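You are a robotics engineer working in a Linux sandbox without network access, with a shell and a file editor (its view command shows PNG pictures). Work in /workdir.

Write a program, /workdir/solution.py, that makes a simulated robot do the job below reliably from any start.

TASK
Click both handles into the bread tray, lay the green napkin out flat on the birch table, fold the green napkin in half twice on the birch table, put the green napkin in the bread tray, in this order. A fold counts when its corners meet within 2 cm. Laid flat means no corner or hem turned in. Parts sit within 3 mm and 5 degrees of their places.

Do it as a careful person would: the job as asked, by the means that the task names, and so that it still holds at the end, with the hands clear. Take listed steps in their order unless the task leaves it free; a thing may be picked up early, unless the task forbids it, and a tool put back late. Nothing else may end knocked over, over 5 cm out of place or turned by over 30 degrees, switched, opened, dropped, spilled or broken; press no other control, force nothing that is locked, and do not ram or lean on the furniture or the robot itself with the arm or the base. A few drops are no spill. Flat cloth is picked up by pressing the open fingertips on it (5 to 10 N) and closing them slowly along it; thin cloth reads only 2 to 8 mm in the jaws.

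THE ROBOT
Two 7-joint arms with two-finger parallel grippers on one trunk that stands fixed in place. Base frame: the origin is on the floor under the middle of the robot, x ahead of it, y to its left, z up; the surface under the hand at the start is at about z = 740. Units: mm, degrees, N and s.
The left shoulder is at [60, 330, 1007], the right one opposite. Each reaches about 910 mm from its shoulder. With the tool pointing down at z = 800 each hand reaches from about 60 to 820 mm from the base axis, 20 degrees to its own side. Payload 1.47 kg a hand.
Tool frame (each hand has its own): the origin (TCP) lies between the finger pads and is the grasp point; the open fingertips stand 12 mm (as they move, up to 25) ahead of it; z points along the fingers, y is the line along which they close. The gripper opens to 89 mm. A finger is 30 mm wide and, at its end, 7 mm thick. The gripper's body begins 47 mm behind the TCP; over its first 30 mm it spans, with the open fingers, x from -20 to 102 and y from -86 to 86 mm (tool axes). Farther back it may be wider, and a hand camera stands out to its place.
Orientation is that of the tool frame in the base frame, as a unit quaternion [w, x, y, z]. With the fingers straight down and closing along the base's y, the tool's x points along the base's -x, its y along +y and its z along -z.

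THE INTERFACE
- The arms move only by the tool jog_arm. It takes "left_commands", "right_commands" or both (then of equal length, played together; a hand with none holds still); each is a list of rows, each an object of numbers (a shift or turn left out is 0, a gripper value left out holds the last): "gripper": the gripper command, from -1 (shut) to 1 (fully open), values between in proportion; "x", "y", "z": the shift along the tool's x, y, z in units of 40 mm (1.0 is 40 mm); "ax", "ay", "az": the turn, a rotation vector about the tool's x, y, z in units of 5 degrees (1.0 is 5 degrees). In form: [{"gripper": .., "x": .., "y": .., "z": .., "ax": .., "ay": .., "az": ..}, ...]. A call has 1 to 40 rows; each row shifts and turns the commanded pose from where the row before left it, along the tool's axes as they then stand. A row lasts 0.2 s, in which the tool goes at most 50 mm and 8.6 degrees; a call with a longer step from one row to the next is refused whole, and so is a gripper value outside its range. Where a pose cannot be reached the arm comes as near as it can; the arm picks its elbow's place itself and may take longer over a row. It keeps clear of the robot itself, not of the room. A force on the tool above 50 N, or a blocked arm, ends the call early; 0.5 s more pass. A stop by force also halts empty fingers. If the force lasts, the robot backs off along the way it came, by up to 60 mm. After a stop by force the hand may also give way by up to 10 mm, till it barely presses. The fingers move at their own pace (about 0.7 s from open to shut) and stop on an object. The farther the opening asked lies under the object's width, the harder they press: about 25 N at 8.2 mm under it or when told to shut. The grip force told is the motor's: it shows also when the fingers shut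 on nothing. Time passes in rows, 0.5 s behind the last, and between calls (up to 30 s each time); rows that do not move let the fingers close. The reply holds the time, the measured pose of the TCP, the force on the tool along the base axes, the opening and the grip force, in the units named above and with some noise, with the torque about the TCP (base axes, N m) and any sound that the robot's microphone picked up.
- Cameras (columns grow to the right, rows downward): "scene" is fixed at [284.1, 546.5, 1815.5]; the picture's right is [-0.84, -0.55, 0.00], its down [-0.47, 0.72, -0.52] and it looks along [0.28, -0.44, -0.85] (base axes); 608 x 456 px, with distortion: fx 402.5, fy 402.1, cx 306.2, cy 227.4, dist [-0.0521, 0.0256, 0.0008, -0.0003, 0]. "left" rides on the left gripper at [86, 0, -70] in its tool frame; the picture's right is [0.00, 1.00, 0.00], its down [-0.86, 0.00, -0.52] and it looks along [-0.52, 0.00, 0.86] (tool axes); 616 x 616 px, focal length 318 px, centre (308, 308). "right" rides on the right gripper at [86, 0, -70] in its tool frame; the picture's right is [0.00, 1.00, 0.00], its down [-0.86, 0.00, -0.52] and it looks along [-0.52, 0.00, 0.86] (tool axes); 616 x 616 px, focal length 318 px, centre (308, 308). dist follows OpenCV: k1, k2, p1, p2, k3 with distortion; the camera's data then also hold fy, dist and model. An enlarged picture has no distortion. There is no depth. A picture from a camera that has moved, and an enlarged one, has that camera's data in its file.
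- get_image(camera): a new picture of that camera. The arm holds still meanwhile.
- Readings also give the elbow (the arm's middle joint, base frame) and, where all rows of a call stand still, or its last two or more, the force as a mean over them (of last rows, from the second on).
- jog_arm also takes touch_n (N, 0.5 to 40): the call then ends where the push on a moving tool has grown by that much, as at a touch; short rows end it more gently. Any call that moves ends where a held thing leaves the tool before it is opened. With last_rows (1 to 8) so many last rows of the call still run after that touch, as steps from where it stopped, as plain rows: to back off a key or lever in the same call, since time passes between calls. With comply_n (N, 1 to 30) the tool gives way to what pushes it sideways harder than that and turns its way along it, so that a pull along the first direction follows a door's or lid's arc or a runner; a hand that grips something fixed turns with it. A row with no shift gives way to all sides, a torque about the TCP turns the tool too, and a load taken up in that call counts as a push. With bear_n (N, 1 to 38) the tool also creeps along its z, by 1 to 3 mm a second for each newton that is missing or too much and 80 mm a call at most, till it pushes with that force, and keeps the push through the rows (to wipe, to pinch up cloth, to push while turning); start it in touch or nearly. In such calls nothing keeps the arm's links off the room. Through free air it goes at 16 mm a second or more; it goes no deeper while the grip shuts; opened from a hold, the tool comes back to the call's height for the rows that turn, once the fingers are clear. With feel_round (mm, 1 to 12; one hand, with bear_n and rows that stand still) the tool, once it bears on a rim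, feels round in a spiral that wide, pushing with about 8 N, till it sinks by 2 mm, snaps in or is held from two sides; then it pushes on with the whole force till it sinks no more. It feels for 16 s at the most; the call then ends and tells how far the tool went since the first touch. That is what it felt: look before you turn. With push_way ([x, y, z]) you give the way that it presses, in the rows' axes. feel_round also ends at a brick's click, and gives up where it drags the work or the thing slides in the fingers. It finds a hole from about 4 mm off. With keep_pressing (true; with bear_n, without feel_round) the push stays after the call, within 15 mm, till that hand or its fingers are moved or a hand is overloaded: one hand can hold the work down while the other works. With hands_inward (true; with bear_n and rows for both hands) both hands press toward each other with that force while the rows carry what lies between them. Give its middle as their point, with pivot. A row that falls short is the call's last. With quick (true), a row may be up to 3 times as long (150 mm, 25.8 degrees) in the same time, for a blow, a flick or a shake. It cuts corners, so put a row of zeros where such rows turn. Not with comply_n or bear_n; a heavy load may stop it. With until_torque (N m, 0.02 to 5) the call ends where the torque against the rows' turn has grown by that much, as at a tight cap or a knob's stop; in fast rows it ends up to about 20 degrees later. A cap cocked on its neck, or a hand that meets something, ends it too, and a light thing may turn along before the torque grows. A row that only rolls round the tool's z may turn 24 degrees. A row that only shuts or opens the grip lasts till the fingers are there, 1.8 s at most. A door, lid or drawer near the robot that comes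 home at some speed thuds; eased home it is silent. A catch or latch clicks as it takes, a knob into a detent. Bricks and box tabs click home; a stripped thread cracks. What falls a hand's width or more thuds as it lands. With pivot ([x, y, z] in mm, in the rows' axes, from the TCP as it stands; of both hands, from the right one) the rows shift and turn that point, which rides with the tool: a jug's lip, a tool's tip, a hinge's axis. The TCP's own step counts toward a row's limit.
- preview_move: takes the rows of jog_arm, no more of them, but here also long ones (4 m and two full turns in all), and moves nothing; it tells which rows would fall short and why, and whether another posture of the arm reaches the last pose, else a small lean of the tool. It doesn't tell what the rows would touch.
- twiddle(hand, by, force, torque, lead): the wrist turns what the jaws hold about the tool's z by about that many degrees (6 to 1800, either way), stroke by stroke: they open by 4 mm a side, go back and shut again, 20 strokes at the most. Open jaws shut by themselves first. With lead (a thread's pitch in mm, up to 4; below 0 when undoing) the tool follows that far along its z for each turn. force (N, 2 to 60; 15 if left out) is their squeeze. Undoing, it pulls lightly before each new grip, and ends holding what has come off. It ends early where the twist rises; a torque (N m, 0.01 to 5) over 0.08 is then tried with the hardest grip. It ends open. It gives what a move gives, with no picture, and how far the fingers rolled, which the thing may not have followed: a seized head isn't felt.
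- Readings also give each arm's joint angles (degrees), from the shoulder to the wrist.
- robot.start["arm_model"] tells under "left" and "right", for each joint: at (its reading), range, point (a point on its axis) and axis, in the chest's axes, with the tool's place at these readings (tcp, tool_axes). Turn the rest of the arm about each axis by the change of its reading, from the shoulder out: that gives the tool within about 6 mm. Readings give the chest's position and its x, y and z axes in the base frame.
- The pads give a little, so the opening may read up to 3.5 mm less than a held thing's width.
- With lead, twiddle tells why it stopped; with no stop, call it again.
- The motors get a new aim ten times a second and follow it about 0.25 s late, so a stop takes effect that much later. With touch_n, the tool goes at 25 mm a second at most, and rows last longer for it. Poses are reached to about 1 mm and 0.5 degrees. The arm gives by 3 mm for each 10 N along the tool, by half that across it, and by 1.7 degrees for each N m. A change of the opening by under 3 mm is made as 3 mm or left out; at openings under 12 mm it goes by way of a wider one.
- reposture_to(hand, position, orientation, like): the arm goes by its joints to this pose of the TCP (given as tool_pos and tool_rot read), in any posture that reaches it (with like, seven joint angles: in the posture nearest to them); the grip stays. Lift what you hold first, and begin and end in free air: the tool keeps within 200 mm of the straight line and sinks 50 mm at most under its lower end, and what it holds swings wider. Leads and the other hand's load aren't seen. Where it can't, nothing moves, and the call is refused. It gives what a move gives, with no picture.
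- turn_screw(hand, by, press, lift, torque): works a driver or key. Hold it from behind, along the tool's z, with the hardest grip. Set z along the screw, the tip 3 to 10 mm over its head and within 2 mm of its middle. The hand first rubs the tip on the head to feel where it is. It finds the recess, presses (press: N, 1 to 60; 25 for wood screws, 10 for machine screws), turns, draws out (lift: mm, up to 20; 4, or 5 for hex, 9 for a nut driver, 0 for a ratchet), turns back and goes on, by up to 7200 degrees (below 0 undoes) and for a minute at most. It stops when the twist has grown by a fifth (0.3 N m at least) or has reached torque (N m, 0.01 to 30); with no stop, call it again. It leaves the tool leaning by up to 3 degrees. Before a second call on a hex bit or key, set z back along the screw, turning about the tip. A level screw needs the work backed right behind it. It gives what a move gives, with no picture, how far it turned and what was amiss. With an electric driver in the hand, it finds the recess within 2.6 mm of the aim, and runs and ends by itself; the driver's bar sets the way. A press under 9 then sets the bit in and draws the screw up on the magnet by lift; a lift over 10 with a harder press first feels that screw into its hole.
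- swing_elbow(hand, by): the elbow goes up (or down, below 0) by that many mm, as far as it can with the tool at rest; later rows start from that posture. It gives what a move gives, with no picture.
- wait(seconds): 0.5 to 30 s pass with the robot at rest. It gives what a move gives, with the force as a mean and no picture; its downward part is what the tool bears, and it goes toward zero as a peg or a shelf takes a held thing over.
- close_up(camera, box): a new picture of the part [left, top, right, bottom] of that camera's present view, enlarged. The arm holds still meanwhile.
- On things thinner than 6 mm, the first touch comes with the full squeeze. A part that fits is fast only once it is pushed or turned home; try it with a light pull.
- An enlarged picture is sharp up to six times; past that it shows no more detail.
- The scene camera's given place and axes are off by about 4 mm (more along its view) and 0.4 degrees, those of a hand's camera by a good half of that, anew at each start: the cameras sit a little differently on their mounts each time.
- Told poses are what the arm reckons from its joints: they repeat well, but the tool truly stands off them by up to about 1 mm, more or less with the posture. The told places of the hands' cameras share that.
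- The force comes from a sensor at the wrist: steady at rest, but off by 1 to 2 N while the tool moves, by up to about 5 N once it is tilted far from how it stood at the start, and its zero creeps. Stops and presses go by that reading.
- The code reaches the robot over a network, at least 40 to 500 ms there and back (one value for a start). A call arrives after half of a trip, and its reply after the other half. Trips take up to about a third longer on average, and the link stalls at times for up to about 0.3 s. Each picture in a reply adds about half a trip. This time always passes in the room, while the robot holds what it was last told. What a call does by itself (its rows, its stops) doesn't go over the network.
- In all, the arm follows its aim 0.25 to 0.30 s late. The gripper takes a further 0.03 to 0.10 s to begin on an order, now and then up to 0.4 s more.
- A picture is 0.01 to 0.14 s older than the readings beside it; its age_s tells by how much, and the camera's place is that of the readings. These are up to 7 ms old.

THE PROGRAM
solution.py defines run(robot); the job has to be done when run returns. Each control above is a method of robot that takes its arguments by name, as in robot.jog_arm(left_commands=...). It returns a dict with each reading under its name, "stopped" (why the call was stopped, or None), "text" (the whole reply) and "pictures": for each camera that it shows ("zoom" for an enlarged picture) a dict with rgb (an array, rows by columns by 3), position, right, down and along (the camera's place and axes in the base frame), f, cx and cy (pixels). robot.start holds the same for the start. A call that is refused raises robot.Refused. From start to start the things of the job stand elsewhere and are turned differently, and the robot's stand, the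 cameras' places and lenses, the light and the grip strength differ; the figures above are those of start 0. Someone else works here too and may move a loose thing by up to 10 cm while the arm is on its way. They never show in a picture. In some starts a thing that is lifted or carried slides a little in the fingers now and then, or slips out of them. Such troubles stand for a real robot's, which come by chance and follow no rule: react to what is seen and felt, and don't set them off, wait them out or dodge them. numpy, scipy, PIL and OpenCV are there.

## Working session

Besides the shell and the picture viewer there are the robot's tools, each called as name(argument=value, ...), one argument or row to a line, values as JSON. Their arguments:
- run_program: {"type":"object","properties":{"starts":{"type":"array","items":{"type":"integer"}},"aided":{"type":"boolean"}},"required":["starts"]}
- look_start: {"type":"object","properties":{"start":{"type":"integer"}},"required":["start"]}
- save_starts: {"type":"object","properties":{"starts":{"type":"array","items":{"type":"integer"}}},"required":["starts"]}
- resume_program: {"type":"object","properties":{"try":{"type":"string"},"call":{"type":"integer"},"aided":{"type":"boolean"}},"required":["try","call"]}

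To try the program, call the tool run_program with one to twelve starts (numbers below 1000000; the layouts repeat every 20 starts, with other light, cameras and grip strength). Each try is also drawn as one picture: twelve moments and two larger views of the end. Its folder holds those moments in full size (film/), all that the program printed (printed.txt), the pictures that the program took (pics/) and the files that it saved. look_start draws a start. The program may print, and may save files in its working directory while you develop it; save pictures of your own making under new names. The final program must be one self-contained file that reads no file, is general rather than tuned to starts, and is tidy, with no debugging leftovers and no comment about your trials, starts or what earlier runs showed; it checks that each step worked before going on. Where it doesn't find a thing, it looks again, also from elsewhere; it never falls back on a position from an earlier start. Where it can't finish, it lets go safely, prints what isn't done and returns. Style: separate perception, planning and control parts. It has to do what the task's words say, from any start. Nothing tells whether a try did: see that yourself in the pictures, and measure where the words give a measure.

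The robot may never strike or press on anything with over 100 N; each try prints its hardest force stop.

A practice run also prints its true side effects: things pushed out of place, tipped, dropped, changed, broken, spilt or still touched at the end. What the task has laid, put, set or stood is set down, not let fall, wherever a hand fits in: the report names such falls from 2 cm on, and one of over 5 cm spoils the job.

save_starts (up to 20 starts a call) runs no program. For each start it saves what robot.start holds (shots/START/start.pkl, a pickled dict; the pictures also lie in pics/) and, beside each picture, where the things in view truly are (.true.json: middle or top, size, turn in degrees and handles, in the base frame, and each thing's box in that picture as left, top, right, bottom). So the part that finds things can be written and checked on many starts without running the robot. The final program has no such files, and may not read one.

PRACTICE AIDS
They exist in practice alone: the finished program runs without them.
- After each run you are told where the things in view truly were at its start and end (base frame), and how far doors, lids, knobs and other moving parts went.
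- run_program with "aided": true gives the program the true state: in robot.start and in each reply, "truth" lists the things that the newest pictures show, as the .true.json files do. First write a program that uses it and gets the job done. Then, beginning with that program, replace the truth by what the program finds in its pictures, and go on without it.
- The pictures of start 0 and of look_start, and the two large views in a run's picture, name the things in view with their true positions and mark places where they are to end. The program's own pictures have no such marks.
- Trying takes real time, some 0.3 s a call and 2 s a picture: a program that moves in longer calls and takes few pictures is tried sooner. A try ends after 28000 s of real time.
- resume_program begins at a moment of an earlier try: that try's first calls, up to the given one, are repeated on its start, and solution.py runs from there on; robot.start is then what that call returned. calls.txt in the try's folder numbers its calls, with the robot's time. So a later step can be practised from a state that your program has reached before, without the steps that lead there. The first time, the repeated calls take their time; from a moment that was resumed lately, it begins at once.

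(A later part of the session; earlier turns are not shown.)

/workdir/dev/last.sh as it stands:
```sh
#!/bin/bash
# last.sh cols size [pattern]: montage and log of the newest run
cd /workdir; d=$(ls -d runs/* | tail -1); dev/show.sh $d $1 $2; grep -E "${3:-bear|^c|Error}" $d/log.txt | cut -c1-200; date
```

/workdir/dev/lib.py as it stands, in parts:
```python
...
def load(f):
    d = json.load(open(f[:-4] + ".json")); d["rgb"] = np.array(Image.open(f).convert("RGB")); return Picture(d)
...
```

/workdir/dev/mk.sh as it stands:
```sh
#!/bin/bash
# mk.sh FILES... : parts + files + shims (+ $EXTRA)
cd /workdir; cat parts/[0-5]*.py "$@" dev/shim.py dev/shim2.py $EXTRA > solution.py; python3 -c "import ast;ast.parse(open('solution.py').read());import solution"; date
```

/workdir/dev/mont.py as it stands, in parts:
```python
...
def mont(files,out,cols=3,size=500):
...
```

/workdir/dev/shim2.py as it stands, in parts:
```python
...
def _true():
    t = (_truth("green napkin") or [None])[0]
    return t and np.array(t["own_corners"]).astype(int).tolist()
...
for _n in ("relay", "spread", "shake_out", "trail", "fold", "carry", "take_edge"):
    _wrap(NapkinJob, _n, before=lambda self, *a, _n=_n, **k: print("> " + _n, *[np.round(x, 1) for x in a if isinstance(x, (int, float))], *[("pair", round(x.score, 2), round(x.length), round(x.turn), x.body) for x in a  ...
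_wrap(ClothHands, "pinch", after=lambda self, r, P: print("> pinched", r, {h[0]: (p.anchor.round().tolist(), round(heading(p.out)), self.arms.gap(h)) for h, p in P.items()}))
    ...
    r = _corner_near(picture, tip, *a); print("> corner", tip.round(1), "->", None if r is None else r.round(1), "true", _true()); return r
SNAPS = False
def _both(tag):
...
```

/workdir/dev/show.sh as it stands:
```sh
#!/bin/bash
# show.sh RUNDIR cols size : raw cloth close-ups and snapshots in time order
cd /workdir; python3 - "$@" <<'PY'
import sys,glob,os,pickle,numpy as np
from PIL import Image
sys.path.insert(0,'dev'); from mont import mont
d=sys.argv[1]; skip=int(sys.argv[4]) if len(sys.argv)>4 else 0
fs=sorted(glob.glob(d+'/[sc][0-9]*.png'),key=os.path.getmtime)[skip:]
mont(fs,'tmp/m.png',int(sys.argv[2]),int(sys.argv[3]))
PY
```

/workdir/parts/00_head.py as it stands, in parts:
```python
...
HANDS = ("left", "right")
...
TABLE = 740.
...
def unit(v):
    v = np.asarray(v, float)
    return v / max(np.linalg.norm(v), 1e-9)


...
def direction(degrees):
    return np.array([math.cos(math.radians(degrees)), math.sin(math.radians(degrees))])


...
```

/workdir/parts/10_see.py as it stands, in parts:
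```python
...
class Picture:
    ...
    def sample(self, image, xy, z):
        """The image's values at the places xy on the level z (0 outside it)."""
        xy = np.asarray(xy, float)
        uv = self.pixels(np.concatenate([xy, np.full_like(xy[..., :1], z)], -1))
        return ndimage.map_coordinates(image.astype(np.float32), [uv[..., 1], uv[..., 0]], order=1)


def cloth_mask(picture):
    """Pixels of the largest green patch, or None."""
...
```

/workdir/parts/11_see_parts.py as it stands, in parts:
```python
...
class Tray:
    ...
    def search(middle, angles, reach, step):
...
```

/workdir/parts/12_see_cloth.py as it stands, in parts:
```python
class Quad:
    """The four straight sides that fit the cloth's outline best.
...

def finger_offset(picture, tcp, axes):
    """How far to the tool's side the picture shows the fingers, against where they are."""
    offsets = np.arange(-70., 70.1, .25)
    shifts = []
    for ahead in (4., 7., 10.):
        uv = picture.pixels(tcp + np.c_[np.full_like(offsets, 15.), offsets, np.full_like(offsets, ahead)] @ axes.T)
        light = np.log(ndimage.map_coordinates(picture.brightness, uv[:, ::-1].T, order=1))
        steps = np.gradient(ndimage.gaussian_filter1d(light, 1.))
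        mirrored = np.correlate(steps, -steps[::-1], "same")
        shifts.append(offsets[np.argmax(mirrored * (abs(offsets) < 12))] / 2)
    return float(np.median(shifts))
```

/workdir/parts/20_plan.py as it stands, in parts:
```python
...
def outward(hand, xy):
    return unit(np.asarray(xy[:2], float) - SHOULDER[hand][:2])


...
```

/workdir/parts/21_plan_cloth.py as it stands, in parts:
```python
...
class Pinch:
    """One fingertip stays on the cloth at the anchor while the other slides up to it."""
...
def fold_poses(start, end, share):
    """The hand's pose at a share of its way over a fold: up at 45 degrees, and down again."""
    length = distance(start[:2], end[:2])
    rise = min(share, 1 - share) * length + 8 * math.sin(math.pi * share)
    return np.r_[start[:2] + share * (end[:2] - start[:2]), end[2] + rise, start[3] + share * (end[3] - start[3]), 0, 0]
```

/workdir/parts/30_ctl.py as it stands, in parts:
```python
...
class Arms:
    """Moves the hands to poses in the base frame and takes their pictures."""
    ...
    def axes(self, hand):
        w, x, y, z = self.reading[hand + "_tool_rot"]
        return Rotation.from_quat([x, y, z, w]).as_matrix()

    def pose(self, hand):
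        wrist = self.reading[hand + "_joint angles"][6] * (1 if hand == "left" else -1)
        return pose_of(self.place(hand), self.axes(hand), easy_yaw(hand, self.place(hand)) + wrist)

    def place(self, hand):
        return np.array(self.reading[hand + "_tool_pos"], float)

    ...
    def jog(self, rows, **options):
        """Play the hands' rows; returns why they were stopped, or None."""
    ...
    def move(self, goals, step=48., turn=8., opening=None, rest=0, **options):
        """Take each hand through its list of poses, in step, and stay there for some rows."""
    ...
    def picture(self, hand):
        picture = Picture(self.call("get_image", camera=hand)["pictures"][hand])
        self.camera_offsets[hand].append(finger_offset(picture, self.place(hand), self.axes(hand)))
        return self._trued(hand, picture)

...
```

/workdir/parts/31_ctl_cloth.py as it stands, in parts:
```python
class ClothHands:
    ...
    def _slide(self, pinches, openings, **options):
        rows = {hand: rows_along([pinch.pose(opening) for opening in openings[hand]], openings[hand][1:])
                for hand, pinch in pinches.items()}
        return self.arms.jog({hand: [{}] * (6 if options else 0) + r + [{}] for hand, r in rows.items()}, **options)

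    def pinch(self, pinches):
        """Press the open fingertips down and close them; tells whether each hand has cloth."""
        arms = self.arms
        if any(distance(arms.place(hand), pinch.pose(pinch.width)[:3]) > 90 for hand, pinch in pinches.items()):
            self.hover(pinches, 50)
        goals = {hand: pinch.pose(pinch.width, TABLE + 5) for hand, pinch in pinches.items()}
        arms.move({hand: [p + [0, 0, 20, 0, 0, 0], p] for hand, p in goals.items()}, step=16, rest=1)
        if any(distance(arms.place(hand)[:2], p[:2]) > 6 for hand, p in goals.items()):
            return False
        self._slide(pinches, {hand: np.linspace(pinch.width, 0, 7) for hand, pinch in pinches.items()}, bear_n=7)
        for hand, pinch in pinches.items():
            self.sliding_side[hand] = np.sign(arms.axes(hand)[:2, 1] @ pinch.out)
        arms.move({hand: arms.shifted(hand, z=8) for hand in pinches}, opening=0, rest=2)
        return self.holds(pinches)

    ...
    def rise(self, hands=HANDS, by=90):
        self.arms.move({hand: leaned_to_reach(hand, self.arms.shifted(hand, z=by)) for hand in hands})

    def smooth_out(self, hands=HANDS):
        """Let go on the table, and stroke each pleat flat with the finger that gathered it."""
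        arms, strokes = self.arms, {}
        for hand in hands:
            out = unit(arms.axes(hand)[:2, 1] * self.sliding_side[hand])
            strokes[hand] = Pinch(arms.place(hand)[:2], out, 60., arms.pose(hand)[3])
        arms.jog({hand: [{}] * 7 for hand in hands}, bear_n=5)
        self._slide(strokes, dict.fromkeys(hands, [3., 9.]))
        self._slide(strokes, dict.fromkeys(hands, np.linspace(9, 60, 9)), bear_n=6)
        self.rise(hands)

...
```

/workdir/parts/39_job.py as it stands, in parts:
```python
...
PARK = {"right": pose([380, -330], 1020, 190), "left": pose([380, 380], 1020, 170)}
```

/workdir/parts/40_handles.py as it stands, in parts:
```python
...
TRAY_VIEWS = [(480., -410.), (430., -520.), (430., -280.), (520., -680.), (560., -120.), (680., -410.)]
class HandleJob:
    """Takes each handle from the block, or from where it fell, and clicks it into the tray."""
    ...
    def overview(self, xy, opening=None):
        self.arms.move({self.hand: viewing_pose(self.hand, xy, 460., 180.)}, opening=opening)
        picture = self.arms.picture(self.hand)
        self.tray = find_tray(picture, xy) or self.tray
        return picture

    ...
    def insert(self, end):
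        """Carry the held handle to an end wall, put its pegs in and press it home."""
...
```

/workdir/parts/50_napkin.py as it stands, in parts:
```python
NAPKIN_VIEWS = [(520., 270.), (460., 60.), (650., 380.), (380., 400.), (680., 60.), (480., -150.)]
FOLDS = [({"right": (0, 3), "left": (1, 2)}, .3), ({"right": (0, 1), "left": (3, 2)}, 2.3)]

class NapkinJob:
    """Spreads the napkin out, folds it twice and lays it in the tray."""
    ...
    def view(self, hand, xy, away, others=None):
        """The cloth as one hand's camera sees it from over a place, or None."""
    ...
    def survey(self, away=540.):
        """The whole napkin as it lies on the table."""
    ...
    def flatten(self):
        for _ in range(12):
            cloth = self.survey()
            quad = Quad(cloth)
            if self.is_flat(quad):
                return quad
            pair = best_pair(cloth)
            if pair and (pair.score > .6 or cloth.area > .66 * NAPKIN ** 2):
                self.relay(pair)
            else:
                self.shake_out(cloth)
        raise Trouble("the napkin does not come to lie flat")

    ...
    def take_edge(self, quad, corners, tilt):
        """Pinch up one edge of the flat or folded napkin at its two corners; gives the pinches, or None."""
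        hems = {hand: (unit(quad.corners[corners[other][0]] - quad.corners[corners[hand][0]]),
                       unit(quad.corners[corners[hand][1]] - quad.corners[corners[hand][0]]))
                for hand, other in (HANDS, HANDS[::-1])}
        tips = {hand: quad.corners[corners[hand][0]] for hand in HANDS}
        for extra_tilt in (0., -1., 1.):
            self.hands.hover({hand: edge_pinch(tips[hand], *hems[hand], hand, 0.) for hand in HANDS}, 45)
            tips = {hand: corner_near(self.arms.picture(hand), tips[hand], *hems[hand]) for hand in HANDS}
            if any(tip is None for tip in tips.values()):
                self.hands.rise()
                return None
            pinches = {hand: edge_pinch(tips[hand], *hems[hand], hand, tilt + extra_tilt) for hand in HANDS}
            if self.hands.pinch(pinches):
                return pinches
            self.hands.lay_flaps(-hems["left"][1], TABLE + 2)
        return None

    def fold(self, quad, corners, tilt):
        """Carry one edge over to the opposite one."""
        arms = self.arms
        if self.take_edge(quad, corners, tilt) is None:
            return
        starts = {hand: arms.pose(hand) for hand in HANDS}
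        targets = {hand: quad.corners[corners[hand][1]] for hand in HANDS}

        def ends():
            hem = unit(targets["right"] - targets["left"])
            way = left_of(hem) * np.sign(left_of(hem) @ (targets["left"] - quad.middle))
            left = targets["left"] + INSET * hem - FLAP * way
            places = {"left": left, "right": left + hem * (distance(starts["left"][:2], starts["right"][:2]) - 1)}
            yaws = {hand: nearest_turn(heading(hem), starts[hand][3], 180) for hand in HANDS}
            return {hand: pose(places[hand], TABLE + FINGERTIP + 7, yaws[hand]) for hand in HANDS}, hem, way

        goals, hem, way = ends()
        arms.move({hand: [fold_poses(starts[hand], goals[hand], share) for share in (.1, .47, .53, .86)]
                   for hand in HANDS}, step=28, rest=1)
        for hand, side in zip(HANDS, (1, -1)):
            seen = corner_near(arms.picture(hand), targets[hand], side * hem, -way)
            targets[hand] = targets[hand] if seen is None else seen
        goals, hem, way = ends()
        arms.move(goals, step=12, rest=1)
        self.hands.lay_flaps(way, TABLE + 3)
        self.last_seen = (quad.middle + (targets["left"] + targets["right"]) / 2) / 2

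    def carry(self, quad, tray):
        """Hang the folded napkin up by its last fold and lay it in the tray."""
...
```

```bash
cd /workdir; dev/last.sh 3 450 "^[cq>]|Error|stopped"; grep -A22 "tilt 6" runs/028_start4/log.txt | cut -c1-200 | head -24
```

```text
chest position: [0.0, -0.0, 1007.0]
chest axes: [[1.0, 0.0, 0.0], [0.0, 1.0, 0.0], [0.0, 0.0, 1.0]]
c01 left area 0.51 true [[654, 254, 748], [307, 248, 742], [298, 252, 741], [624, 231, 741]] 0.5
q  t=204 [[304, 73], [658, 84], [653, 260], [300, 249]] sides [355. 176. 353. 176.] gaps [2. 2. 5. 0.] waves [1. 1. 1. 1.]
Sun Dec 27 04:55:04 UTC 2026
! tilt 6 l z766.7 lean5.6 F[-1.9  0.9  6.7] M[ 0.02  0.14 -0.01] r z766.5 lean5.6 F[-1.1 -2.3  6.6] M[-0.15  0.15  0.02]
    #22 t=182.7 jog_arm  | l [304.4, 239.7, 770.7, 269.7, 5.8, -0.2] F[0.0, -0.1, 0.0] M[0.01, 0.0, 0.0] g35.1/0 | r [306.3, 89.1, 769.9, 90.2, 5.8, 0.1] F[-0.1, -0.4, 0.3] M[0.06, 0.0, 0.01] g35.1/0
time: 182.7
left_tool_pos: [304.4, 239.7, 770.7]
left_tool_rot: [0.037, 0.708, 0.704, 0.035]
left_ft_force: [0.0, -0.1, 0.0]
left_moment: [0.01, 0.0, 0.0]
left_finger_gap: 35.1
left_gripper_force: 0.1
left_joint angles: [-6.8, -18.4, 39.1, 174.4, 30.1, 17.2, 92.5]
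left_elbow: [11.2, 290.8, 1298.0]
right_tool_pos: [306.3, 89.1, 769.9]
right_tool_rot: [-0.036, 0.707, -0.705, 0.035]
right_ft_force: [-0.1, -0.4, 0.3]
right_moment: [0.06, 0.0, 0.01]
right_finger_gap: 35.1
right_gripper_force: 0.0
right_joint angles: [60.0, 20.6, 0.7, 127.6, -10.8, 29.2, 159.7]
right_elbow: [135.8, -197.8, 1263.0]
left joints allow a turn about the tool's z of: [330.0, -10.0]
right joints allow a turn about the tool's z of: [60.0, -360.0]
chest position: [0.0, -0.0, 1007.0]
chest axes: [[1.0, 0.0, 0.0], [0.0, 1.0, 0.0], [0.0, 0.0, 1.0]]
```

View /workdir/tmp/m.png

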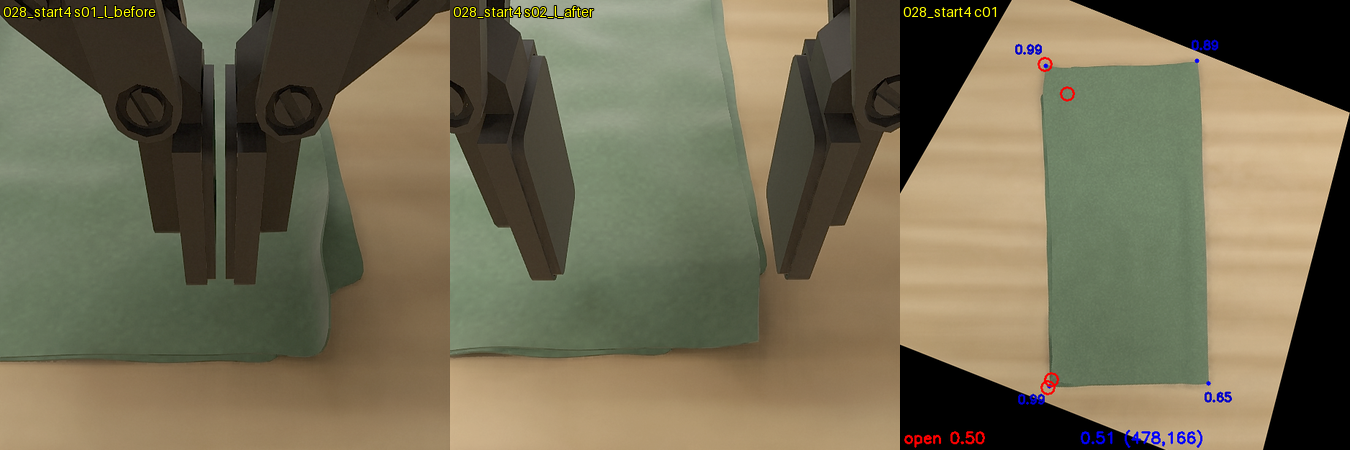

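```bash
cd /workdir; ls runs/027_start4/film; python3 - <<'E'
import json,glob
for s in range(20):
    t=json.load(open(glob.glob(f'shots/{s}/pics/*scene.true.json')[0]))
    t=t if isinstance(t,list) else t.get('things',t)
    print(s,[(x['name'][:6],x.get('middle') or x.get('top')) for x in t if x['name'] in('bread tray',) and 'middle' in x])
E
```

```text
00_97s.png
01_107s.png
02_119s.png
03_126s.png
04_133s.png
05_145s.png
06_163s.png
07_172s.png
08_183s.png
09_194s.png
10_218s.png
11_227s.png
0 []
1 []
2 []
3 []
4 []
5 []
6 []
7 []
8 []
9 []
10 []
11 []
12 []
13 []
14 []
15 []
16 []
17 []
18 []
19 []
```

```bash
cd /workdir; python3 - <<'E'
import json,glob
from PIL import Image
out=[]
for s in range(20):
    t=json.load(open(glob.glob(f'shots/{s}/pics/*scene.true.json')[0]))
    if s==0: print(str(t)[:300])
    import re
    m=re.search(r"bread tray'.*?(\[[-0-9., ]+\])",str(t)); out.append((s,m and m.group(1)))
print(out)
im=Image.open('runs/027_start4/film/10_218s.png'); print(im.size)
E
```

```text
{'time_s': 0.0, 'things': [{'name': 'bread tray', 'centre': [411.0, -391.0, 756.0], 'size': [272.0, 256.0, 32.0], 'yaw': -92.0, 'tilt': 0, 'foot_top_z': [740.0, 772.0], 'box': [385, 132, 479, 223]}, {'name': 'brass handle', 'centre': [626.0, -457.0, 779.0], 'size': [12.0, 92.0, 65.0], 'yaw': 175.0, 
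[(0, '[411.0, -391.0, 756.0]'), (1, '[364.0, -325.0, 756.0]'), (2, '[408.0, -388.0, 756.0]'), (3, '[419.0, -475.0, 756.0]'), (4, '[387.0, -450.0, 756.0]'), (5, '[371.0, -448.0, 756.0]'), (6, '[365.0, -438.0, 756.0]'), (7, '[359.0, -350.0, 756.0]'), (8, '[389.0, -426.0, 756.0]'), (9, '[356.0, -317.0, 756.0]'), (10, '[424.0, -365.0, 756.0]'), (11, '[415.0, -474.0, 756.0]'), (12, '[379.0, -484.0, 756.0]'), (13, '[417.0, -434.0, 756.0]'), (14, '[388.0, -451.0, 756.0]'), (15, '[423.0, -367.0, 756.0]'), (16, '[377.0, -364.0, 756.0]'), (17, '[361.0, -442.0, 756.0]'), (18, '[364.0, -324.0, 756.0]'), (19, '[417.0, -389.0, 756.0]')]
(640, 400)
```

View /workdir/runs/027_start4/film/10_218s.png

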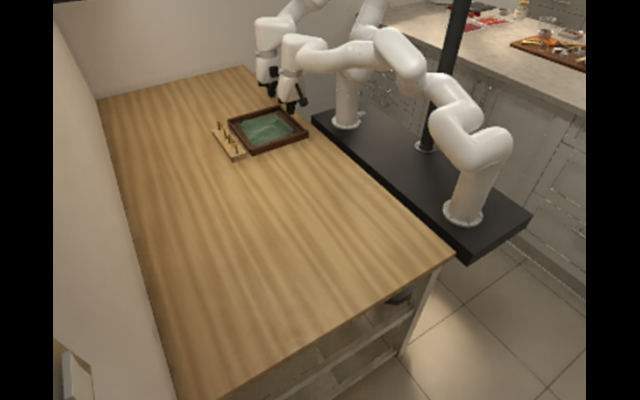

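```bash
cd /workdir; python3 - <<'E'
def sub(f,a,b):
    s=open(f).read(); assert s.count(a)==1,(f,a,s.count(a)); open(f,'w').write(s.replace(a,b))
f='parts/31_ctl_cloth.py'
s=open(f).read()
i=s.index("    def smooth_out")
s=s[:i]+'''    def _stroke(self, strokes):
        """Press the shut fingertips down, and slide one of them outward."""
        self.arms.jog({hand: [{}] * 7 for hand in strokes}, bear_n=5)
        self._slide(strokes, dict.fromkeys(strokes, [3., 9.]))
        self._slide(strokes, {hand: np.linspace(9, stroke.width, 8) for hand, stroke in strokes.items()}, bear_n=6)
        self.rise(strokes)

    def smooth_out(self, hands=HANDS):
        """Let go on the table, and stroke each pleat flat with the finger that gathered it."""
        arms = self.arms
        ways = {hand: unit(arms.axes(hand)[:2, 1] * self.sliding_side[hand]) for hand in hands}
        self._stroke({hand: Pinch(arms.place(hand)[:2], way, 60., arms.pose(hand)[3]) for hand, way in ways.items()})

    def lay_flaps(self, way, level):
        """Let go of upright flaps and stroke them flat in this direction."""
        arms = self.arms
        feet = {hand: Pinch(arms.place(hand)[:2], way, 30., arms.pose(hand)[3]) for hand in HANDS}
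        strokes = {hand: Pinch(foot.anchor - 18 * way, way, 50., foot.yaw, -.7) for hand, foot in feet.items()}
        self._slide(feet, dict.fromkeys(HANDS, [3., 12., 21., 30.]))
        arms.move({hand: foot.pose(30, level + 40) for hand, foot in feet.items()}, step=20)
        arms.move({hand: [stroke.pose(3, level + 38), stroke.pose(3, level + 22), stroke.pose(3, level + 5)]
                   for hand, stroke in strokes.items()}, step=12, opening=3)
        self._stroke(strokes)


'''
open(f,'w').write(s)
sub(f,"def pinch(self, pinches):","def pinch(self, pinches, force=7):")
sub(f,"for hand, pinch in pinches.items()}, bear_n=7)","for hand, pinch in pinches.items()}, bear_n=force)")
sub('parts/12_see_cloth.py','def finger_offset(','''def cloth_left(picture, place, out, along):
    """Whether cloth still lies on the table where an edge was taken up."""
    mask = cloth_mask(picture)
    a, b = np.meshgrid(np.arange(-8., 56., 2.), np.arange(-5., 29., 2.))
    xy = place + a[..., None] * along + b[..., None] * out
    return mask is not None and picture.sample(mask, xy, TABLE + 2).mean() > .1


def finger_offset(''')
f='parts/50_napkin.py'
sub(f,'(1, 2)}, .3)','(1, 2)}, 1.)'); sub(f,'(3, 2)}, 2.3)','(3, 2)}, 3.)')
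sub(f,"if self.hands.pinch(pinches):\n                return pinches","if self.hands.pinch(pinches, 11):\n                return pinches")
sub(f,'''        if self.take_edge(quad, corners, tilt) is None:
            return
''','''        pinches = self.take_edge(quad, corners, tilt)
        if pinches is None:
            return False
''')
sub(f,'''        arms.move({hand: [fold_poses(starts[hand], goals[hand], share) for share in (.1, .47, .53, .86)]
                   for hand in HANDS}, step=28, rest=1)
''','''
        def carry_to(*shares):
            arms.move({hand: [fold_poses(starts[hand], goals[hand], share) for share in shares] for hand in HANDS},
                      step=28, rest=1)

        carry_to(.1, .2)
        if any(cloth_left(arms.picture(hand), pinch.anchor, pinch.out, direction(pinch.yaw))
               for hand, pinch in pinches.items()):
            carry_to(.1, 0.)
            self.hands.lay_flaps(-way, TABLE + 2)
            return False
        carry_to(.47, .53, .86)
''')
sub(f,'''targets["right"]) / 2) / 2
''','''targets["right"]) / 2) / 2
        return True
''')
sub(f,"[0, 15]","[0, 5]")
sub(f,"for _ in range(12):\n            cloth = self.survey()","for _ in range(ROUNDS):\n            cloth = self.survey()")
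sub(f,"NAPKIN_VIEWS = [(520","ROUNDS = 7\nNAPKIN_VIEWS = [(520")
sub('dev/shim2.py','SNAPS = False','''_cloth_left = cloth_left
def cloth_left(*a):
    r = _cloth_left(*a); print("> left behind", r, _true()); return r
SNAPS = False''')
E
cat > dev/n1.py <<'E'
def run(robot):
    arms = Arms(robot); job = NapkinJob(arms); hj = HandleJob(arms)
    hj.overview(TRAY_VIEWS[0])
    quad = job.flatten()
    print("! flat t=%d" % arms.reading["time"])
    for k, away in ((0, 480), (1, 380)):
        for extra in (0, .6, -.6):
            ok = job.fold(quad, FOLDS[k][0], FOLDS[k][1] + extra)
            quad = Quad(job.survey(away if ok else away + 70))
            print("! fold", k + 1, ok, "t=%d" % arms.reading["time"])
            if ok: break
    job.carry(quad, hj.tray)
    arms.move({"left": PARK["left"]})
    job.view("right", hj.tray.middle, 380)
E
dev/mk.sh dev/n1.py
```

```text
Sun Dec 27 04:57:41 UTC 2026
```

run_program(
  starts=[0,1,2,3,5,6,7,8,9,10,11,12],
  aided=true,
)

```text
start 0: the program ran to its end; ended at 94 s after 39 calls; force stops 0; side effects: bread napkin is still touched; picture: runs/029_start0/film.png
truly, at the start (base frame, mm): bread tray middle [411.0, -391.0, 756.0], turned -92.0 degrees; brass handle middle [626.0, -457.0, 779.0], turned 175.0 degrees; brass handle middle [636.0, -337.0, 779.0], turned 175.0 degrees; green napkin middle [487.0, 274.0, 763.0], its own corners [[402.0, 223.0, 741.0], [449.0, 339.0, 741.0], [429.0, 309.0, 795.0], [592.0, 179.0, 741.0]], 22% lying open; bread tray top [411.0, -391.0, 748.0], turned -92.0 degrees; handle block middle [631.0, -397.0, 753.0], turned -95.0 degrees
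truly, at the end (base frame, mm): bread tray middle [411.0, -391.0, 756.0], turned -92.0 degrees; brass handle middle [626.0, -457.0, 779.0], turned 175.0 degrees; brass handle middle [636.0, -337.0, 779.0], turned 175.0 degrees; green napkin middle [429.0, 243.0, 749.0], its own corners [[416.0, 136.0, 747.0], [412.0, 164.0, 741.0], [429.0, 149.0, 758.0], [446.0, 310.0, 747.0]], 31% lying open; birch table top [646.0, -330.0, 740.0], turned -90.0 degrees; bread tray top [411.0, -391.0, 748.0], turned -92.0 degrees
 return _wrapit(obj, method, *args, **kwds)
    result = getattr(arr, method)(*args, **kwds)
numpy._core._exceptions._UFuncOutputCastingError: Cannot cast ufunc 'multiply' output from dtype('float64') to dtype('bool') with casting rule 'same_kind'

real 289 s;

start 1: the program ran to its end; ended at 116 s after 51 calls; force stops 0; side effects: bread napkin is still touched; picture: runs/029_start1/film.png
truly, at the start (base frame, mm): bread tray middle [364.0, -325.0, 756.0], turned -89.0 degrees; brass handle middle [565.0, -394.0, 779.0], turned 179.0 degrees; brass handle middle [568.0, -274.0, 779.0], turned 179.0 degrees; green napkin middle [505.0, 382.0, 761.0], its own corners [[407.0, 346.0, 741.0], [475.0, 445.0, 744.0], [465.0, 454.0, 743.0], [597.0, 286.0, 741.0]], 24% lying open; birch table top [596.0, -280.0, 740.0], turned -90.0 degrees; bread tray top [364.0, -325.0, 748.0], turned -89.0 degrees; handle block middle [566.0, -334.0, 753.0], turned -91.0 degrees
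truly, at the end (base frame, mm): bread tray middle [364.0, -325.0, 756.0], turned -89.0 degrees; brass handle middle [568.0, -274.0, 779.0], turned 179.0 degrees; green napkin middle [431.0, 183.0, 754.0], its own corners [[468.0, 206.0, 749.0], [429.0, 410.0, 812.0], [401.0, 68.0, 742.0], [414.0, -20.0, 741.0]], 41% lying open; bread tray top [364.0, -325.0, 748.0], turned -89.0 degrees; handle block middle [566.0, -334.0, 753.0], turned -91.0 degrees
 return _wrapit(obj, method, *args, **kwds)
    result = getattr(arr, method)(*args, **kwds)
numpy._core._exceptions._UFuncOutputCastingError: Cannot cast ufunc 'multiply' output from dtype('float64') to dtype('bool') with casting rule 'same_kind'

real 433 s;

start 2: the program ran to its end; ended at 135 s after 63 calls; force stops 0; side effects: bread napkin is still touched; picture: runs/029_start2/film.png
truly, at the start (base frame, mm): bread tray middle [408.0, -388.0, 756.0], turned -95.0 degrees; brass handle middle [631.0, -459.0, 779.0], turned -175.0 degrees; brass handle middle [620.0, -339.0, 779.0], turned -175.0 degrees; green napkin middle [501.0, 321.0, 761.0], its own corners [[408.0, 286.0, 741.0], [465.0, 387.0, 741.0], [472.0, 339.0, 752.0], [552.0, 218.0, 741.0]], 21% lying open; birch table top [646.0, -330.0, 740.0], turned -90.0 degrees; bread tray top [408.0, -388.0, 748.0], turned -95.0 degrees
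truly, at the end (base frame, mm): bread tray middle [408.0, -388.0, 756.0], turned -95.0 degrees; brass handle middle [631.0, -459.0, 779.0], turned -175.0 degrees; brass handle middle [620.0, -339.0, 779.0], turned -175.0 degrees; green napkin middle [410.0, 241.0, 751.0], its own corners [[411.0, 153.0, 744.0], [370.0, 329.0, 791.0], [425.0, 129.0, 761.0], [360.0, 115.0, 741.0]], 29% lying open; birch table top [646.0, -330.0, 740.0], turned -90.0 degrees; bread tray top [408.0, -388.0, 748.0], turned -95.0 degrees
 return _wrapit(obj, method, *args, **kwds)
    result = getattr(arr, method)(*args, **kwds)
numpy._core._exceptions._UFuncOutputCastingError: Cannot cast ufunc 'multiply' output from dtype('float64') to dtype('bool') with casting rule 'same_kind'

real 461 s;

start 3: the program ran to its end; ended at 155 s after 84 calls; force stops 0; side effects: bread napkin is still touched; picture: runs/029_start3/film.png
truly, at the start (base frame, mm): bread tray middle [419.0, -475.0, 756.0], turned -86.0 degrees; brass handle middle [643.0, -544.0, 779.0], turned -173.0 degrees; brass handle middle [630.0, -425.0, 779.0], turned -173.0 degrees; green napkin middle [584.0, 226.0, 761.0], its own corners [[503.0, 154.0, 741.0], [540.0, 271.0, 742.0], [533.0, 302.0, 764.0], [720.0, 163.0, 741.0]], 23% lying open; birch table top [646.0, -430.0, 740.0], turned -90.0 degrees; bread tray top [419.0, -475.0, 748.0], turned -86.0 degrees
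truly, at the end (base frame, mm): bread tray middle [419.0, -475.0, 756.0], turned -86.0 degrees; brass handle middle [643.0, -544.0, 779.0], turned -173.0 degrees; brass handle middle [630.0, -425.0, 779.0], turned -173.0 degrees; green napkin middle [463.0, 211.0, 751.0], its own corners [[451.0, 103.0, 760.0], [422.0, 312.0, 756.0], [429.0, 146.0, 743.0], [450.0, 100.0, 741.0]], 26% lying open; bread tray top [419.0, -475.0, 748.0], turned -86.0 degrees
 return _wrapit(obj, method, *args, **kwds)
    result = getattr(arr, method)(*args, **kwds)
numpy._core._exceptions._UFuncOutputCastingError: Cannot cast ufunc 'multiply' output from dtype('float64') to dtype('bool') with casting rule 'same_kind'

real 564 s;

start 5: the program ran to its end; ended at 43 s after 21 calls; force stops 0; side effects: bread napkin is still touched; picture: runs/029_start5/film.png
truly, at the start (base frame, mm): bread tray middle [371.0, -448.0, 756.0], turned -88.0 degrees; brass handle middle [566.0, -495.0, 779.0], turned -180.0 degrees; brass handle middle [566.0, -375.0, 779.0], turned -180.0 degrees; green napkin middle [489.0, 204.0, 760.0], its own corners [[395.0, 158.0, 741.0], [465.0, 267.0, 741.0], [457.0, 260.0, 755.0], [620.0, 93.0, 741.0]], 26% lying open; birch table top [596.0, -380.0, 740.0], turned -90.0 degrees; bread tray top [371.0, -448.0, 748.0], turned -88.0 degrees
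truly, at the end (base frame, mm): bread tray middle [371.0, -448.0, 756.0], turned -88.0 degrees; brass handle middle [566.0, -495.0, 779.0], turned -180.0 degrees; brass handle middle [566.0, -375.0, 779.0], turned -180.0 degrees; green napkin middle [425.0, 226.0, 756.0], its own corners [[420.0, 393.0, 809.0], [531.0, 185.0, 741.0], [394.0, 44.0, 741.0], [489.0, 180.0, 741.0]], 35% lying open; birch table top [596.0, -380.0, 740.0], turned -90.0 degrees; bread tray top [371.0, -448.0, 748.0], turned -88.0 degrees
 return _wrapit(obj, method, *args, **kwds)
    result = getattr(arr, method)(*args, **kwds)
numpy._core._exceptions._UFuncOutputCastingError: Cannot cast ufunc 'multiply' output from dtype('float64') to dtype('bool') with casting rule 'same_kind'

real 150 s;

start 6: the program ran to its end; ended at 57 s after 27 calls; force stops 0; side effects: bread napkin is still touched; picture: runs/029_start6/film.png
truly, at the start (base frame, mm): bread tray middle [365.0, -438.0, 756.0], turned -87.0 degrees; brass handle middle [558.0, -503.0, 779.0], turned -179.0 degrees; brass handle middle [555.0, -383.0, 779.0], turned -179.0 degrees; green napkin middle [496.0, 260.0, 759.0], its own corners [[384.0, 226.0, 741.0], [466.0, 333.0, 742.0], [448.0, 347.0, 757.0], [534.0, 135.0, 741.0]], 22% lying open; birch table top [596.0, -380.0, 740.0], turned -90.0 degrees; bread tray top [365.0, -438.0, 748.0], turned -87.0 degrees; handle block middle [557.0, -443.0, 753.0], turned -89.0 degrees
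truly, at the end (base frame, mm): bread tray middle [365.0, -438.0, 756.0], turned -87.0 degrees; brass handle middle [558.0, -503.0, 779.0], turned -179.0 degrees; brass handle middle [555.0, -383.0, 779.0], turned -179.0 degrees; green napkin middle [467.0, 264.0, 751.0], its own corners [[425.0, 335.0, 748.0], [462.0, 228.0, 741.0], [413.0, 92.0, 746.0], [412.0, 181.0, 751.0]], 26% lying open; birch table top [596.0, -380.0, 740.0], turned -90.0 degrees; bread tray top [365.0, -438.0, 748.0], turned -87.0 degrees
 return _wrapit(obj, method, *args, **kwds)
    result = getattr(arr, method)(*args, **kwds)
numpy._core._exceptions._UFuncOutputCastingError: Cannot cast ufunc 'multiply' output from dtype('float64') to dtype('bool') with casting rule 'same_kind'

real 164 s;

start 7: the program ran to its end; ended at 280 s after 140 calls; force stops 0; side effects: none; picture: runs/029_start7/film.png
truly, at the start (base frame, mm): bread tray middle [359.0, -350.0, 756.0], turned -84.0 degrees; brass handle middle [586.0, -410.0, 779.0], turned -167.0 degrees; brass handle middle [559.0, -293.0, 779.0], turned -167.0 degrees; green napkin middle [513.0, 373.0, 761.0], its own corners [[432.0, 320.0, 741.0], [472.0, 429.0, 742.0], [465.0, 409.0, 775.0], [659.0, 320.0, 744.0]], 22% lying open; birch table top [596.0, -280.0, 740.0], turned -90.0 degrees; bread tray top [359.0, -350.0, 748.0], turned -84.0 degrees; handle block middle [573.0, -351.0, 753.0], turned -77.0 degrees
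truly, at the end (base frame, mm): bread tray middle [359.0, -350.0, 756.0], turned -84.0 degrees; brass handle middle [586.0, -410.0, 779.0], turned -167.0 degrees; brass handle middle [559.0, -293.0, 779.0], turned -167.0 degrees; green napkin middle [423.0, 243.0, 750.0], its own corners [[442.0, 125.0, 751.0], [405.0, 336.0, 766.0], [308.0, 185.0, 741.0], [414.0, 130.0, 741.0]], 36% lying open; birch table top [596.0, -280.0, 740.0], turned -90.0 degrees; bread tray top [359.0, -350.0, 748.0], turned -84.0 degrees; handle block middle [573.0, -351.0, 753.0], turned -77.0 degrees
Traceback (most recent call last):
  File "solution.py", line 1423, in run
    _run(robot)
    ~~~~^^^^^^^
  File "solution.py", line 1353, in run
    quad = job.flatten()
  File "solution.py", line 1197, in flatten
    raise Trouble("the napkin does not come to lie flat")
<run_path>.Trouble: the napkin does not come to lie flat

real 1070 s;

start 8: the program ran to its end; ended at 244 s after 108 calls; force stops 0; side effects: bread napkin is still touched; picture: runs/029_start8/film.png
truly, at the start (base frame, mm): bread tray middle [389.0, -426.0, 756.0], turned -91.0 degrees; brass handle middle [587.0, -496.0, 779.0], turned -176.0 degrees; brass handle middle [579.0, -376.0, 779.0], turned -176.0 degrees; green napkin middle [499.0, 232.0, 759.0], its own corners [[411.0, 167.0, 741.0], [447.0, 289.0, 741.0], [435.0, 319.0, 771.0], [658.0, 167.0, 741.0]], 30% lying open; birch table top [596.0, -380.0, 740.0], turned -90.0 degrees; bread tray top [389.0, -426.0, 748.0], turned -91.0 degrees; handle block middle [583.0, -436.0, 753.0], turned -86.0 degrees
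truly, at the end (base frame, mm): bread tray middle [389.0, -426.0, 756.0], turned -91.0 degrees; brass handle middle [587.0, -496.0, 779.0], turned -176.0 degrees; brass handle middle [579.0, -376.0, 779.0], turned -176.0 degrees; green napkin middle [470.0, 220.0, 758.0], its own corners [[426.0, 394.0, 811.0], [420.0, 163.0, 751.0], [453.0, 41.0, 741.0], [503.0, 146.0, 741.0]], 30% lying open; birch table top [596.0, -380.0, 740.0], turned -90.0 degrees; bread tray top [389.0, -426.0, 748.0], turned -91.0 degrees
 return _wrapit(obj, method, *args, **kwds)
    result = getattr(arr, method)(*args, **kwds)
numpy._core._exceptions._UFuncOutputCastingError: Cannot cast ufunc 'multiply' output from dtype('float64') to dtype('bool') with casting rule 'same_kind'

real 906 s;

start 9: the program ran to its end; ended at 96 s after 48 calls; force stops 0; side effects: bread napkin is still touched; picture: runs/029_start9/film.png
truly, at the start (base frame, mm): bread tray middle [356.0, -317.0, 756.0], turned -96.0 degrees; brass handle middle [582.0, -409.0, 779.0], turned -175.0 degrees; brass handle middle [571.0, -289.0, 779.0], turned -175.0 degrees; green napkin middle [470.0, 330.0, 760.0], its own corners [[381.0, 290.0, 741.0], [422.0, 406.0, 741.0], [448.0, 357.0, 774.0], [529.0, 254.0, 741.0]], 23% lying open; birch table top [596.0, -280.0, 740.0], turned -90.0 degrees; bread tray top [356.0, -317.0, 748.0], turned -96.0 degrees; handle block middle [576.0, -349.0, 753.0], turned -85.0 degrees
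truly, at the end (base frame, mm): bread tray middle [356.0, -317.0, 756.0], turned -96.0 degrees; brass handle middle [582.0, -409.0, 779.0], turned -175.0 degrees; brass handle middle [571.0, -289.0, 779.0], turned -175.0 degrees; green napkin middle [405.0, 287.0, 751.0], its own corners [[481.0, 184.0, 741.0], [438.0, 318.0, 770.0], [462.0, 360.0, 741.0], [396.0, 246.0, 755.0]], 22% lying open; birch table top [596.0, -280.0, 740.0], turned -90.0 degrees; bread tray top [356.0, -317.0, 748.0], turned -96.0 degrees
 return _wrapit(obj, method, *args, **kwds)
    result = getattr(arr, method)(*args, **kwds)
numpy._core._exceptions._UFuncOutputCastingError: Cannot cast ufunc 'multiply' output from dtype('float64') to dtype('bool') with casting rule 'same_kind'

real 323 s;

start 10: the program ran to its end; ended at 170 s after 84 calls; force stops 0; side effects: bread napkin is still touched; picture: runs/029_start10/film.png
truly, at the start (base frame, mm): bread tray middle [424.0, -365.0, 756.0], turned -86.0 degrees; brass handle middle [641.0, -438.0, 779.0], turned -174.0 degrees; brass handle middle [629.0, -319.0, 779.0], turned -174.0 degrees; green napkin middle [582.0, 310.0, 760.0], its own corners [[475.0, 271.0, 741.0], [555.0, 379.0, 743.0], [578.0, 362.0, 757.0], [695.0, 193.0, 741.0]], 27% lying open; birch table top [646.0, -330.0, 740.0], turned -90.0 degrees; bread tray top [424.0, -365.0, 748.0], turned -86.0 degrees; handle block middle [635.0, -379.0, 753.0], turned -84.0 degrees
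truly, at the end (base frame, mm): bread tray middle [424.0, -365.0, 756.0], turned -86.0 degrees; brass handle middle [641.0, -438.0, 779.0], turned -174.0 degrees; brass handle middle [629.0, -319.0, 779.0], turned -174.0 degrees; green napkin middle [397.0, 220.0, 750.0], its own corners [[384.0, 160.0, 750.0], [441.0, 325.0, 741.0], [463.0, 155.0, 744.0], [417.0, 105.0, 740.0]], 29% lying open; birch table top [646.0, -330.0, 740.0], turned -90.0 degrees; bread tray top [424.0, -365.0, 748.0], turned -86.0 degrees
 return _wrapit(obj, method, *args, **kwds)
    result = getattr(arr, method)(*args, **kwds)
numpy._core._exceptions._UFuncOutputCastingError: Cannot cast ufunc 'multiply' output from dtype('float64') to dtype('bool') with casting rule 'same_kind'

real 554 s;

start 11: the program ran to its end; ended at 148 s after 69 calls; force stops 0; side effects: bread napkin is still touched; picture: runs/029_start11/film.png
truly, at the start (base frame, mm): bread tray middle [415.0, -474.0, 756.0], turned -84.0 degrees; brass handle middle [611.0, -550.0, 779.0], turned -177.0 degrees; brass handle middle [606.0, -431.0, 779.0], turned -177.0 degrees; green napkin middle [498.0, 195.0, 760.0], its own corners [[391.0, 143.0, 741.0], [434.0, 225.0, 741.0], [470.0, 243.0, 762.0], [642.0, 115.0, 741.0]], 29% lying open; birch table top [646.0, -430.0, 740.0], turned -90.0 degrees; bread tray top [415.0, -474.0, 748.0], turned -84.0 degrees
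truly, at the end (base frame, mm): bread tray middle [415.0, -474.0, 756.0], turned -84.0 degrees; brass handle middle [611.0, -550.0, 779.0], turned -177.0 degrees; brass handle middle [606.0, -431.0, 779.0], turned -177.0 degrees; green napkin middle [395.0, 220.0, 760.0], its own corners [[351.0, 58.0, 741.0], [455.0, 146.0, 760.0], [450.0, 399.0, 865.0], [353.0, 211.0, 743.0]], 42% lying open; birch table top [646.0, -430.0, 740.0], turned -90.0 degrees; bread tray top [415.0, -474.0, 748.0], turned -84.0 degrees
 return _wrapit(obj, method, *args, **kwds)
    result = getattr(arr, method)(*args, **kwds)
numpy._core._exceptions._UFuncOutputCastingError: Cannot cast ufunc 'multiply' output from dtype('float64') to dtype('bool') with casting rule 'same_kind'

real 529 s;

start 12: the program ran to its end; ended at 91 s after 48 calls; force stops 0; side effects: bread napkin is still touched; picture: runs/029_start12/film.png
truly, at the start (base frame, mm): bread tray middle [379.0, -484.0, 756.0], turned -84.0 degrees; brass handle middle [583.0, -563.0, 779.0], turned -179.0 degrees; brass handle middle [581.0, -443.0, 779.0], turned -179.0 degrees; green napkin middle [462.0, 168.0, 761.0], its own corners [[370.0, 119.0, 741.0], [414.0, 233.0, 741.0], [447.0, 192.0, 771.0], [514.0, 76.0, 741.0]], 21% lying open; birch table top [596.0, -430.0, 740.0], turned -90.0 degrees; bread tray top [379.0, -484.0, 748.0], turned -84.0 degrees; handle block middle [582.0, -503.0, 753.0], turned -89.0 degrees
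truly, at the end (base frame, mm): bread tray middle [379.0, -484.0, 756.0], turned -84.0 degrees; brass handle middle [583.0, -563.0, 779.0], turned -179.0 degrees; brass handle middle [581.0, -443.0, 779.0], turned -179.0 degrees; green napkin middle [440.0, 250.0, 759.0], its own corners [[451.0, 122.0, 754.0], [519.0, 93.0, 741.0], [423.0, 175.0, 755.0], [363.0, 395.0, 779.0]], 32% lying open; birch table top [596.0, -430.0, 740.0], turned -90.0 degrees; bread tray top [379.0, -484.0, 748.0], turned -84.0 degrees
 return _wrapit(obj, method, *args, **kwds)
    result = getattr(arr, method)(*args, **kwds)
numpy._core._exceptions._UFuncOutputCastingError: Cannot cast ufunc 'multiply' output from dtype('float64') to dtype('bool') with casting rule 'same_kind'

real 328 s;
```

```bash
cd /workdir; sed -i 's/\[np.round(x, 1) for x in a if/[round(x, 1) for x in a if/' dev/shim2.py; for s in 0 1 2 3 5 6 7 8 9 10 11 12; do echo "S$s: $(grep -E '^(c[0-9]|>|.*stopped)' runs/029_start$s/log.txt | sed -E "s/ true .*\] / /; s/area //; s/> pinched (True|False) \{'(.)': \(\[([0-9.-]+), ([0-9.-]+)\], (-?[0-9]+), ([0-9.]+)\)/P\2:\6/; s/> //; s/.*(stopped[^|]*)/\1/" | cut -c1-60 | tr '\n' ';')"; done
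```

```text
S0: c01 left 0.22 0.22;shake_out;Pl:2.0};trail 180;c02 right 0.55 0.48;trail 270;c03 right 0.44 0.4;trail 90;c04 right 0.36 0.34;c05 left 0.35 0.33;c06 left 0.35 0.33;relay ('pair', np.float64(0.66), 270, 15, 1.0);Pl:2.3, 'r': ([332.0, 187.0], -93, 1.6)};
S1: c01 left 0.23 0.24;c02 left 0.24 0.24;shake_out;Pl:3.9};trail 180;c03 right 0.27 0.23;c04 left 0.24 0.23;c05 left 0.23 0.23;shake_out;Pl:1.6};trail 180;c06 right 0.40 0.36;trail 270;c07 right 0.45 0.41;trail 90;c08 right 0.44 0.42;Pr:2.3};
S2: c01 left 0.20 0.21;shake_out;Pl:1.9};trail 180;c02 right 0.34 0.3;c03 left 0.30 0.3;c04 left 0.30 0.3;shake_out;Pl:1.9};trail 180;c05 right 0.22 0.2;c06 left 0.20 0.2;c07 left 0.20 0.2;shake_out;Pl:1.5};trail 180;c08 right 0.36 0.33;c09 left 0.32 0.32;c10 left 0.32 0.32;relay ('pair', np.float64(0.61), 295, -1, 1.0);Pl:2.2, 'r': ([355.0, 127.0], -55, 1.5)};
S3: c01 left 0.23 0.23;c02 left 0.23 0.23;shake_out;Pl:2.8};trail 180;c03 right 0.32 0.3;c04 left 0.29 0.29;c05 left 0.29 0.29;shake_out;Pl:1.9};trail 180;c06 right 0.30 0.27;c07 left 0.27 0.27;c08 left 0.27 0.27;shake_out;Pl:1.6};trail 180;c09 right 0.36 0.33;c10 left 0.33 0.33;c11 left 0.32 0.33;shake_out;Pl:1.9};trail 180;c12 right 0.30 0.27;c13 left 0.28 0.27;c14 left 0.27 0.27;relay ('pair', np.float64(0.78), 267, 0, 1.0);Pl:1.6, 'r': ([389.0, 140.0], -70, 1.9)};
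S5: c01 left 0.26 0.26;c02 left 0.26 0.26;shake_out;Pl:2.1};trail 180;c03 right 0.40 0.36;Pr:2.1};
S6: c01 left 0.22 0.22;shake_out;Pl:2.5};trail 180;c02 right 0.30 0.29;c03 left 0.28 0.29;c04 left 0.28 0.29;relay ('pair', np.float64(0.64), 317, -7, 1.0);Pl:2.5, 'r': ([411.0, 108.0], -54, 1.9)};
S7: c01 left 0.22 0.22;c02 left 0.22 0.22;shake_out;Pl:2.1};trail 180;c03 right 0.34 0.29;c04 left 0.29 0.29;c05 left 0.29 0.29;shake_out;Pl:2.1};trail 180;c06 right 0.31 0.29;c07 left 0.28 0.28;c08 left 0.28 0.28;shake_out;Pl:2.1};trail 180;c09 right 0.28 0.25;c10 left 0.26 0.26;c11 left 0.26 0.26;shake_out;Pl:1.7};trail 180;c12 right 0.36 0.32;c13 left 0.31 0.31;c14 left 0.31 0.31;shake_out;Pl:2.3};trail 180;c15 right 0.42 0.37;trail 270;c16 right 0.42 0.38;trail 90;c17 right 0.31 0.3;c18 left 0.31 0.3;c19 left 0.31 0.3;shake_out;Pl:1.7};trail 180;c20 right 0.31 0.28;c21 left 0.27 0.27;c22 left 0.27 0.27;shake_out;Pl:2.3};trail 180;c23 right 0.41 0.36;
S8: c01 left 0.31 0.3;shake_out;Pl:2.0};trail 180;c02 right 0.41 0.35;c03 left 0.36 0.35;c04 left 0.36 0.35;shake_out;Pl:2.0};trail 180;c05 right 0.33 0.3;c06 left 0.30 0.3;c07 left 0.30 0.3;shake_out;Pl:2.9};trail 180;c08 right 0.36 0.31;c09 left 0.31 0.31;c10 left 0.31 0.31;shake_out;Pl:2.0};trail 180;c11 right 0.31 0.29;c12 left 0.28 0.28;c13 left 0.28 0.28;shake_out;Pl:7.5};trail 180;c14 right 0.32 0.3;c15 left 0.28 0.28;c16 left 0.27 0.28;shake_out;Pl:2.0};trail 180;c17 right 0.36 0.33;Pr:4.0};
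S9: c01 left 0.23 0.23;c02 left 0.23 0.23;shake_out;Pl:3.2};trail 180;c03 right 0.26 0.21;c04 left 0.21 0.21;c05 left 0.21 0.21;shake_out;Pl:2.4};trail 180;c06 right 0.28 0.25;c07 left 0.25 0.25;c08 left 0.25 0.25;relay ('pair', np.float64(0.66), 257, -11, -1.0);Pl:1.6, 'r': ([479.0, 199.0], -95, 1.9)};
S10: c01 left 0.27 0.27;c02 left 0.27 0.27;shake_out;Pl:2.4};trail 180;c03 right 0.41 0.36;c04 left 0.36 0.36;c05 left 0.36 0.36;shake_out;Pl:2.9};trail 180;c06 right 0.26 0.23;c07 left 0.24 0.24;c08 left 0.24 0.24;shake_out;Pl:2.4};trail 180;c09 right 0.42 0.37;c10 left 0.38 0.38;c11 left 0.38 0.38;shake_out;Pl:1.9};trail 180;c12 right 0.37 0.33;c13 left 0.33 0.32;c14 left 0.32 0.32;relay ('pair', np.float64(0.61), 269, -12, -1.0);Pl:1.9, 'r': ([458.0, 169.0], -80, 2.9)};
S11: c01 left 0.30 0.29;c02 left 0.29 0.29;shake_out;Pl:2.2};trail 180;c03 right 0.49 0.45;trail 270;c04 right 0.39 0.36;trail 90;c05 right 0.30 0.29;c06 left 0.29 0.29;c07 left 0.29 0.29;shake_out;Pl:2.5};trail 180;c08 right 0.33 0.29;c09 left 0.29 0.28;c10 left 0.29 0.28;shake_out;Pl:1.4};trail 180;c11 right 0.47 0.42;Pr:2.2};
S12: c01 left 0.22 0.21;c02 left 0.21 0.21;shake_out;Pl:0.0};c03 left 0.21 0.21;shake_out;Pl:9.6};trail 180;c04 right 0.30 0.25;c05 left 0.27 0.27;c06 left 0.27 0.27;shake_out;Pl:1.6};trail 180;c07 right 0.37 0.34;Pr:2.1};
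```

```bash
cd /workdir; python3 - <<'E'
import sys; sys.path.insert(0,'dev'); from mont import mont
L={7:[2,3,5,6,8,9],3:[2,3,5,6,8,9],0:[1,2,3,4,6],10:[2,3,5,6,8,9]}
fs=[]
for s,l in L.items():
    fs+=[f'runs/029_start{s}/c{k:02d}.png' for k in l]
    if len(l)<6: fs.append(fs[-1])
mont(fs,'tmp/m.png',6,320)
E
```

```text
(no output)
```

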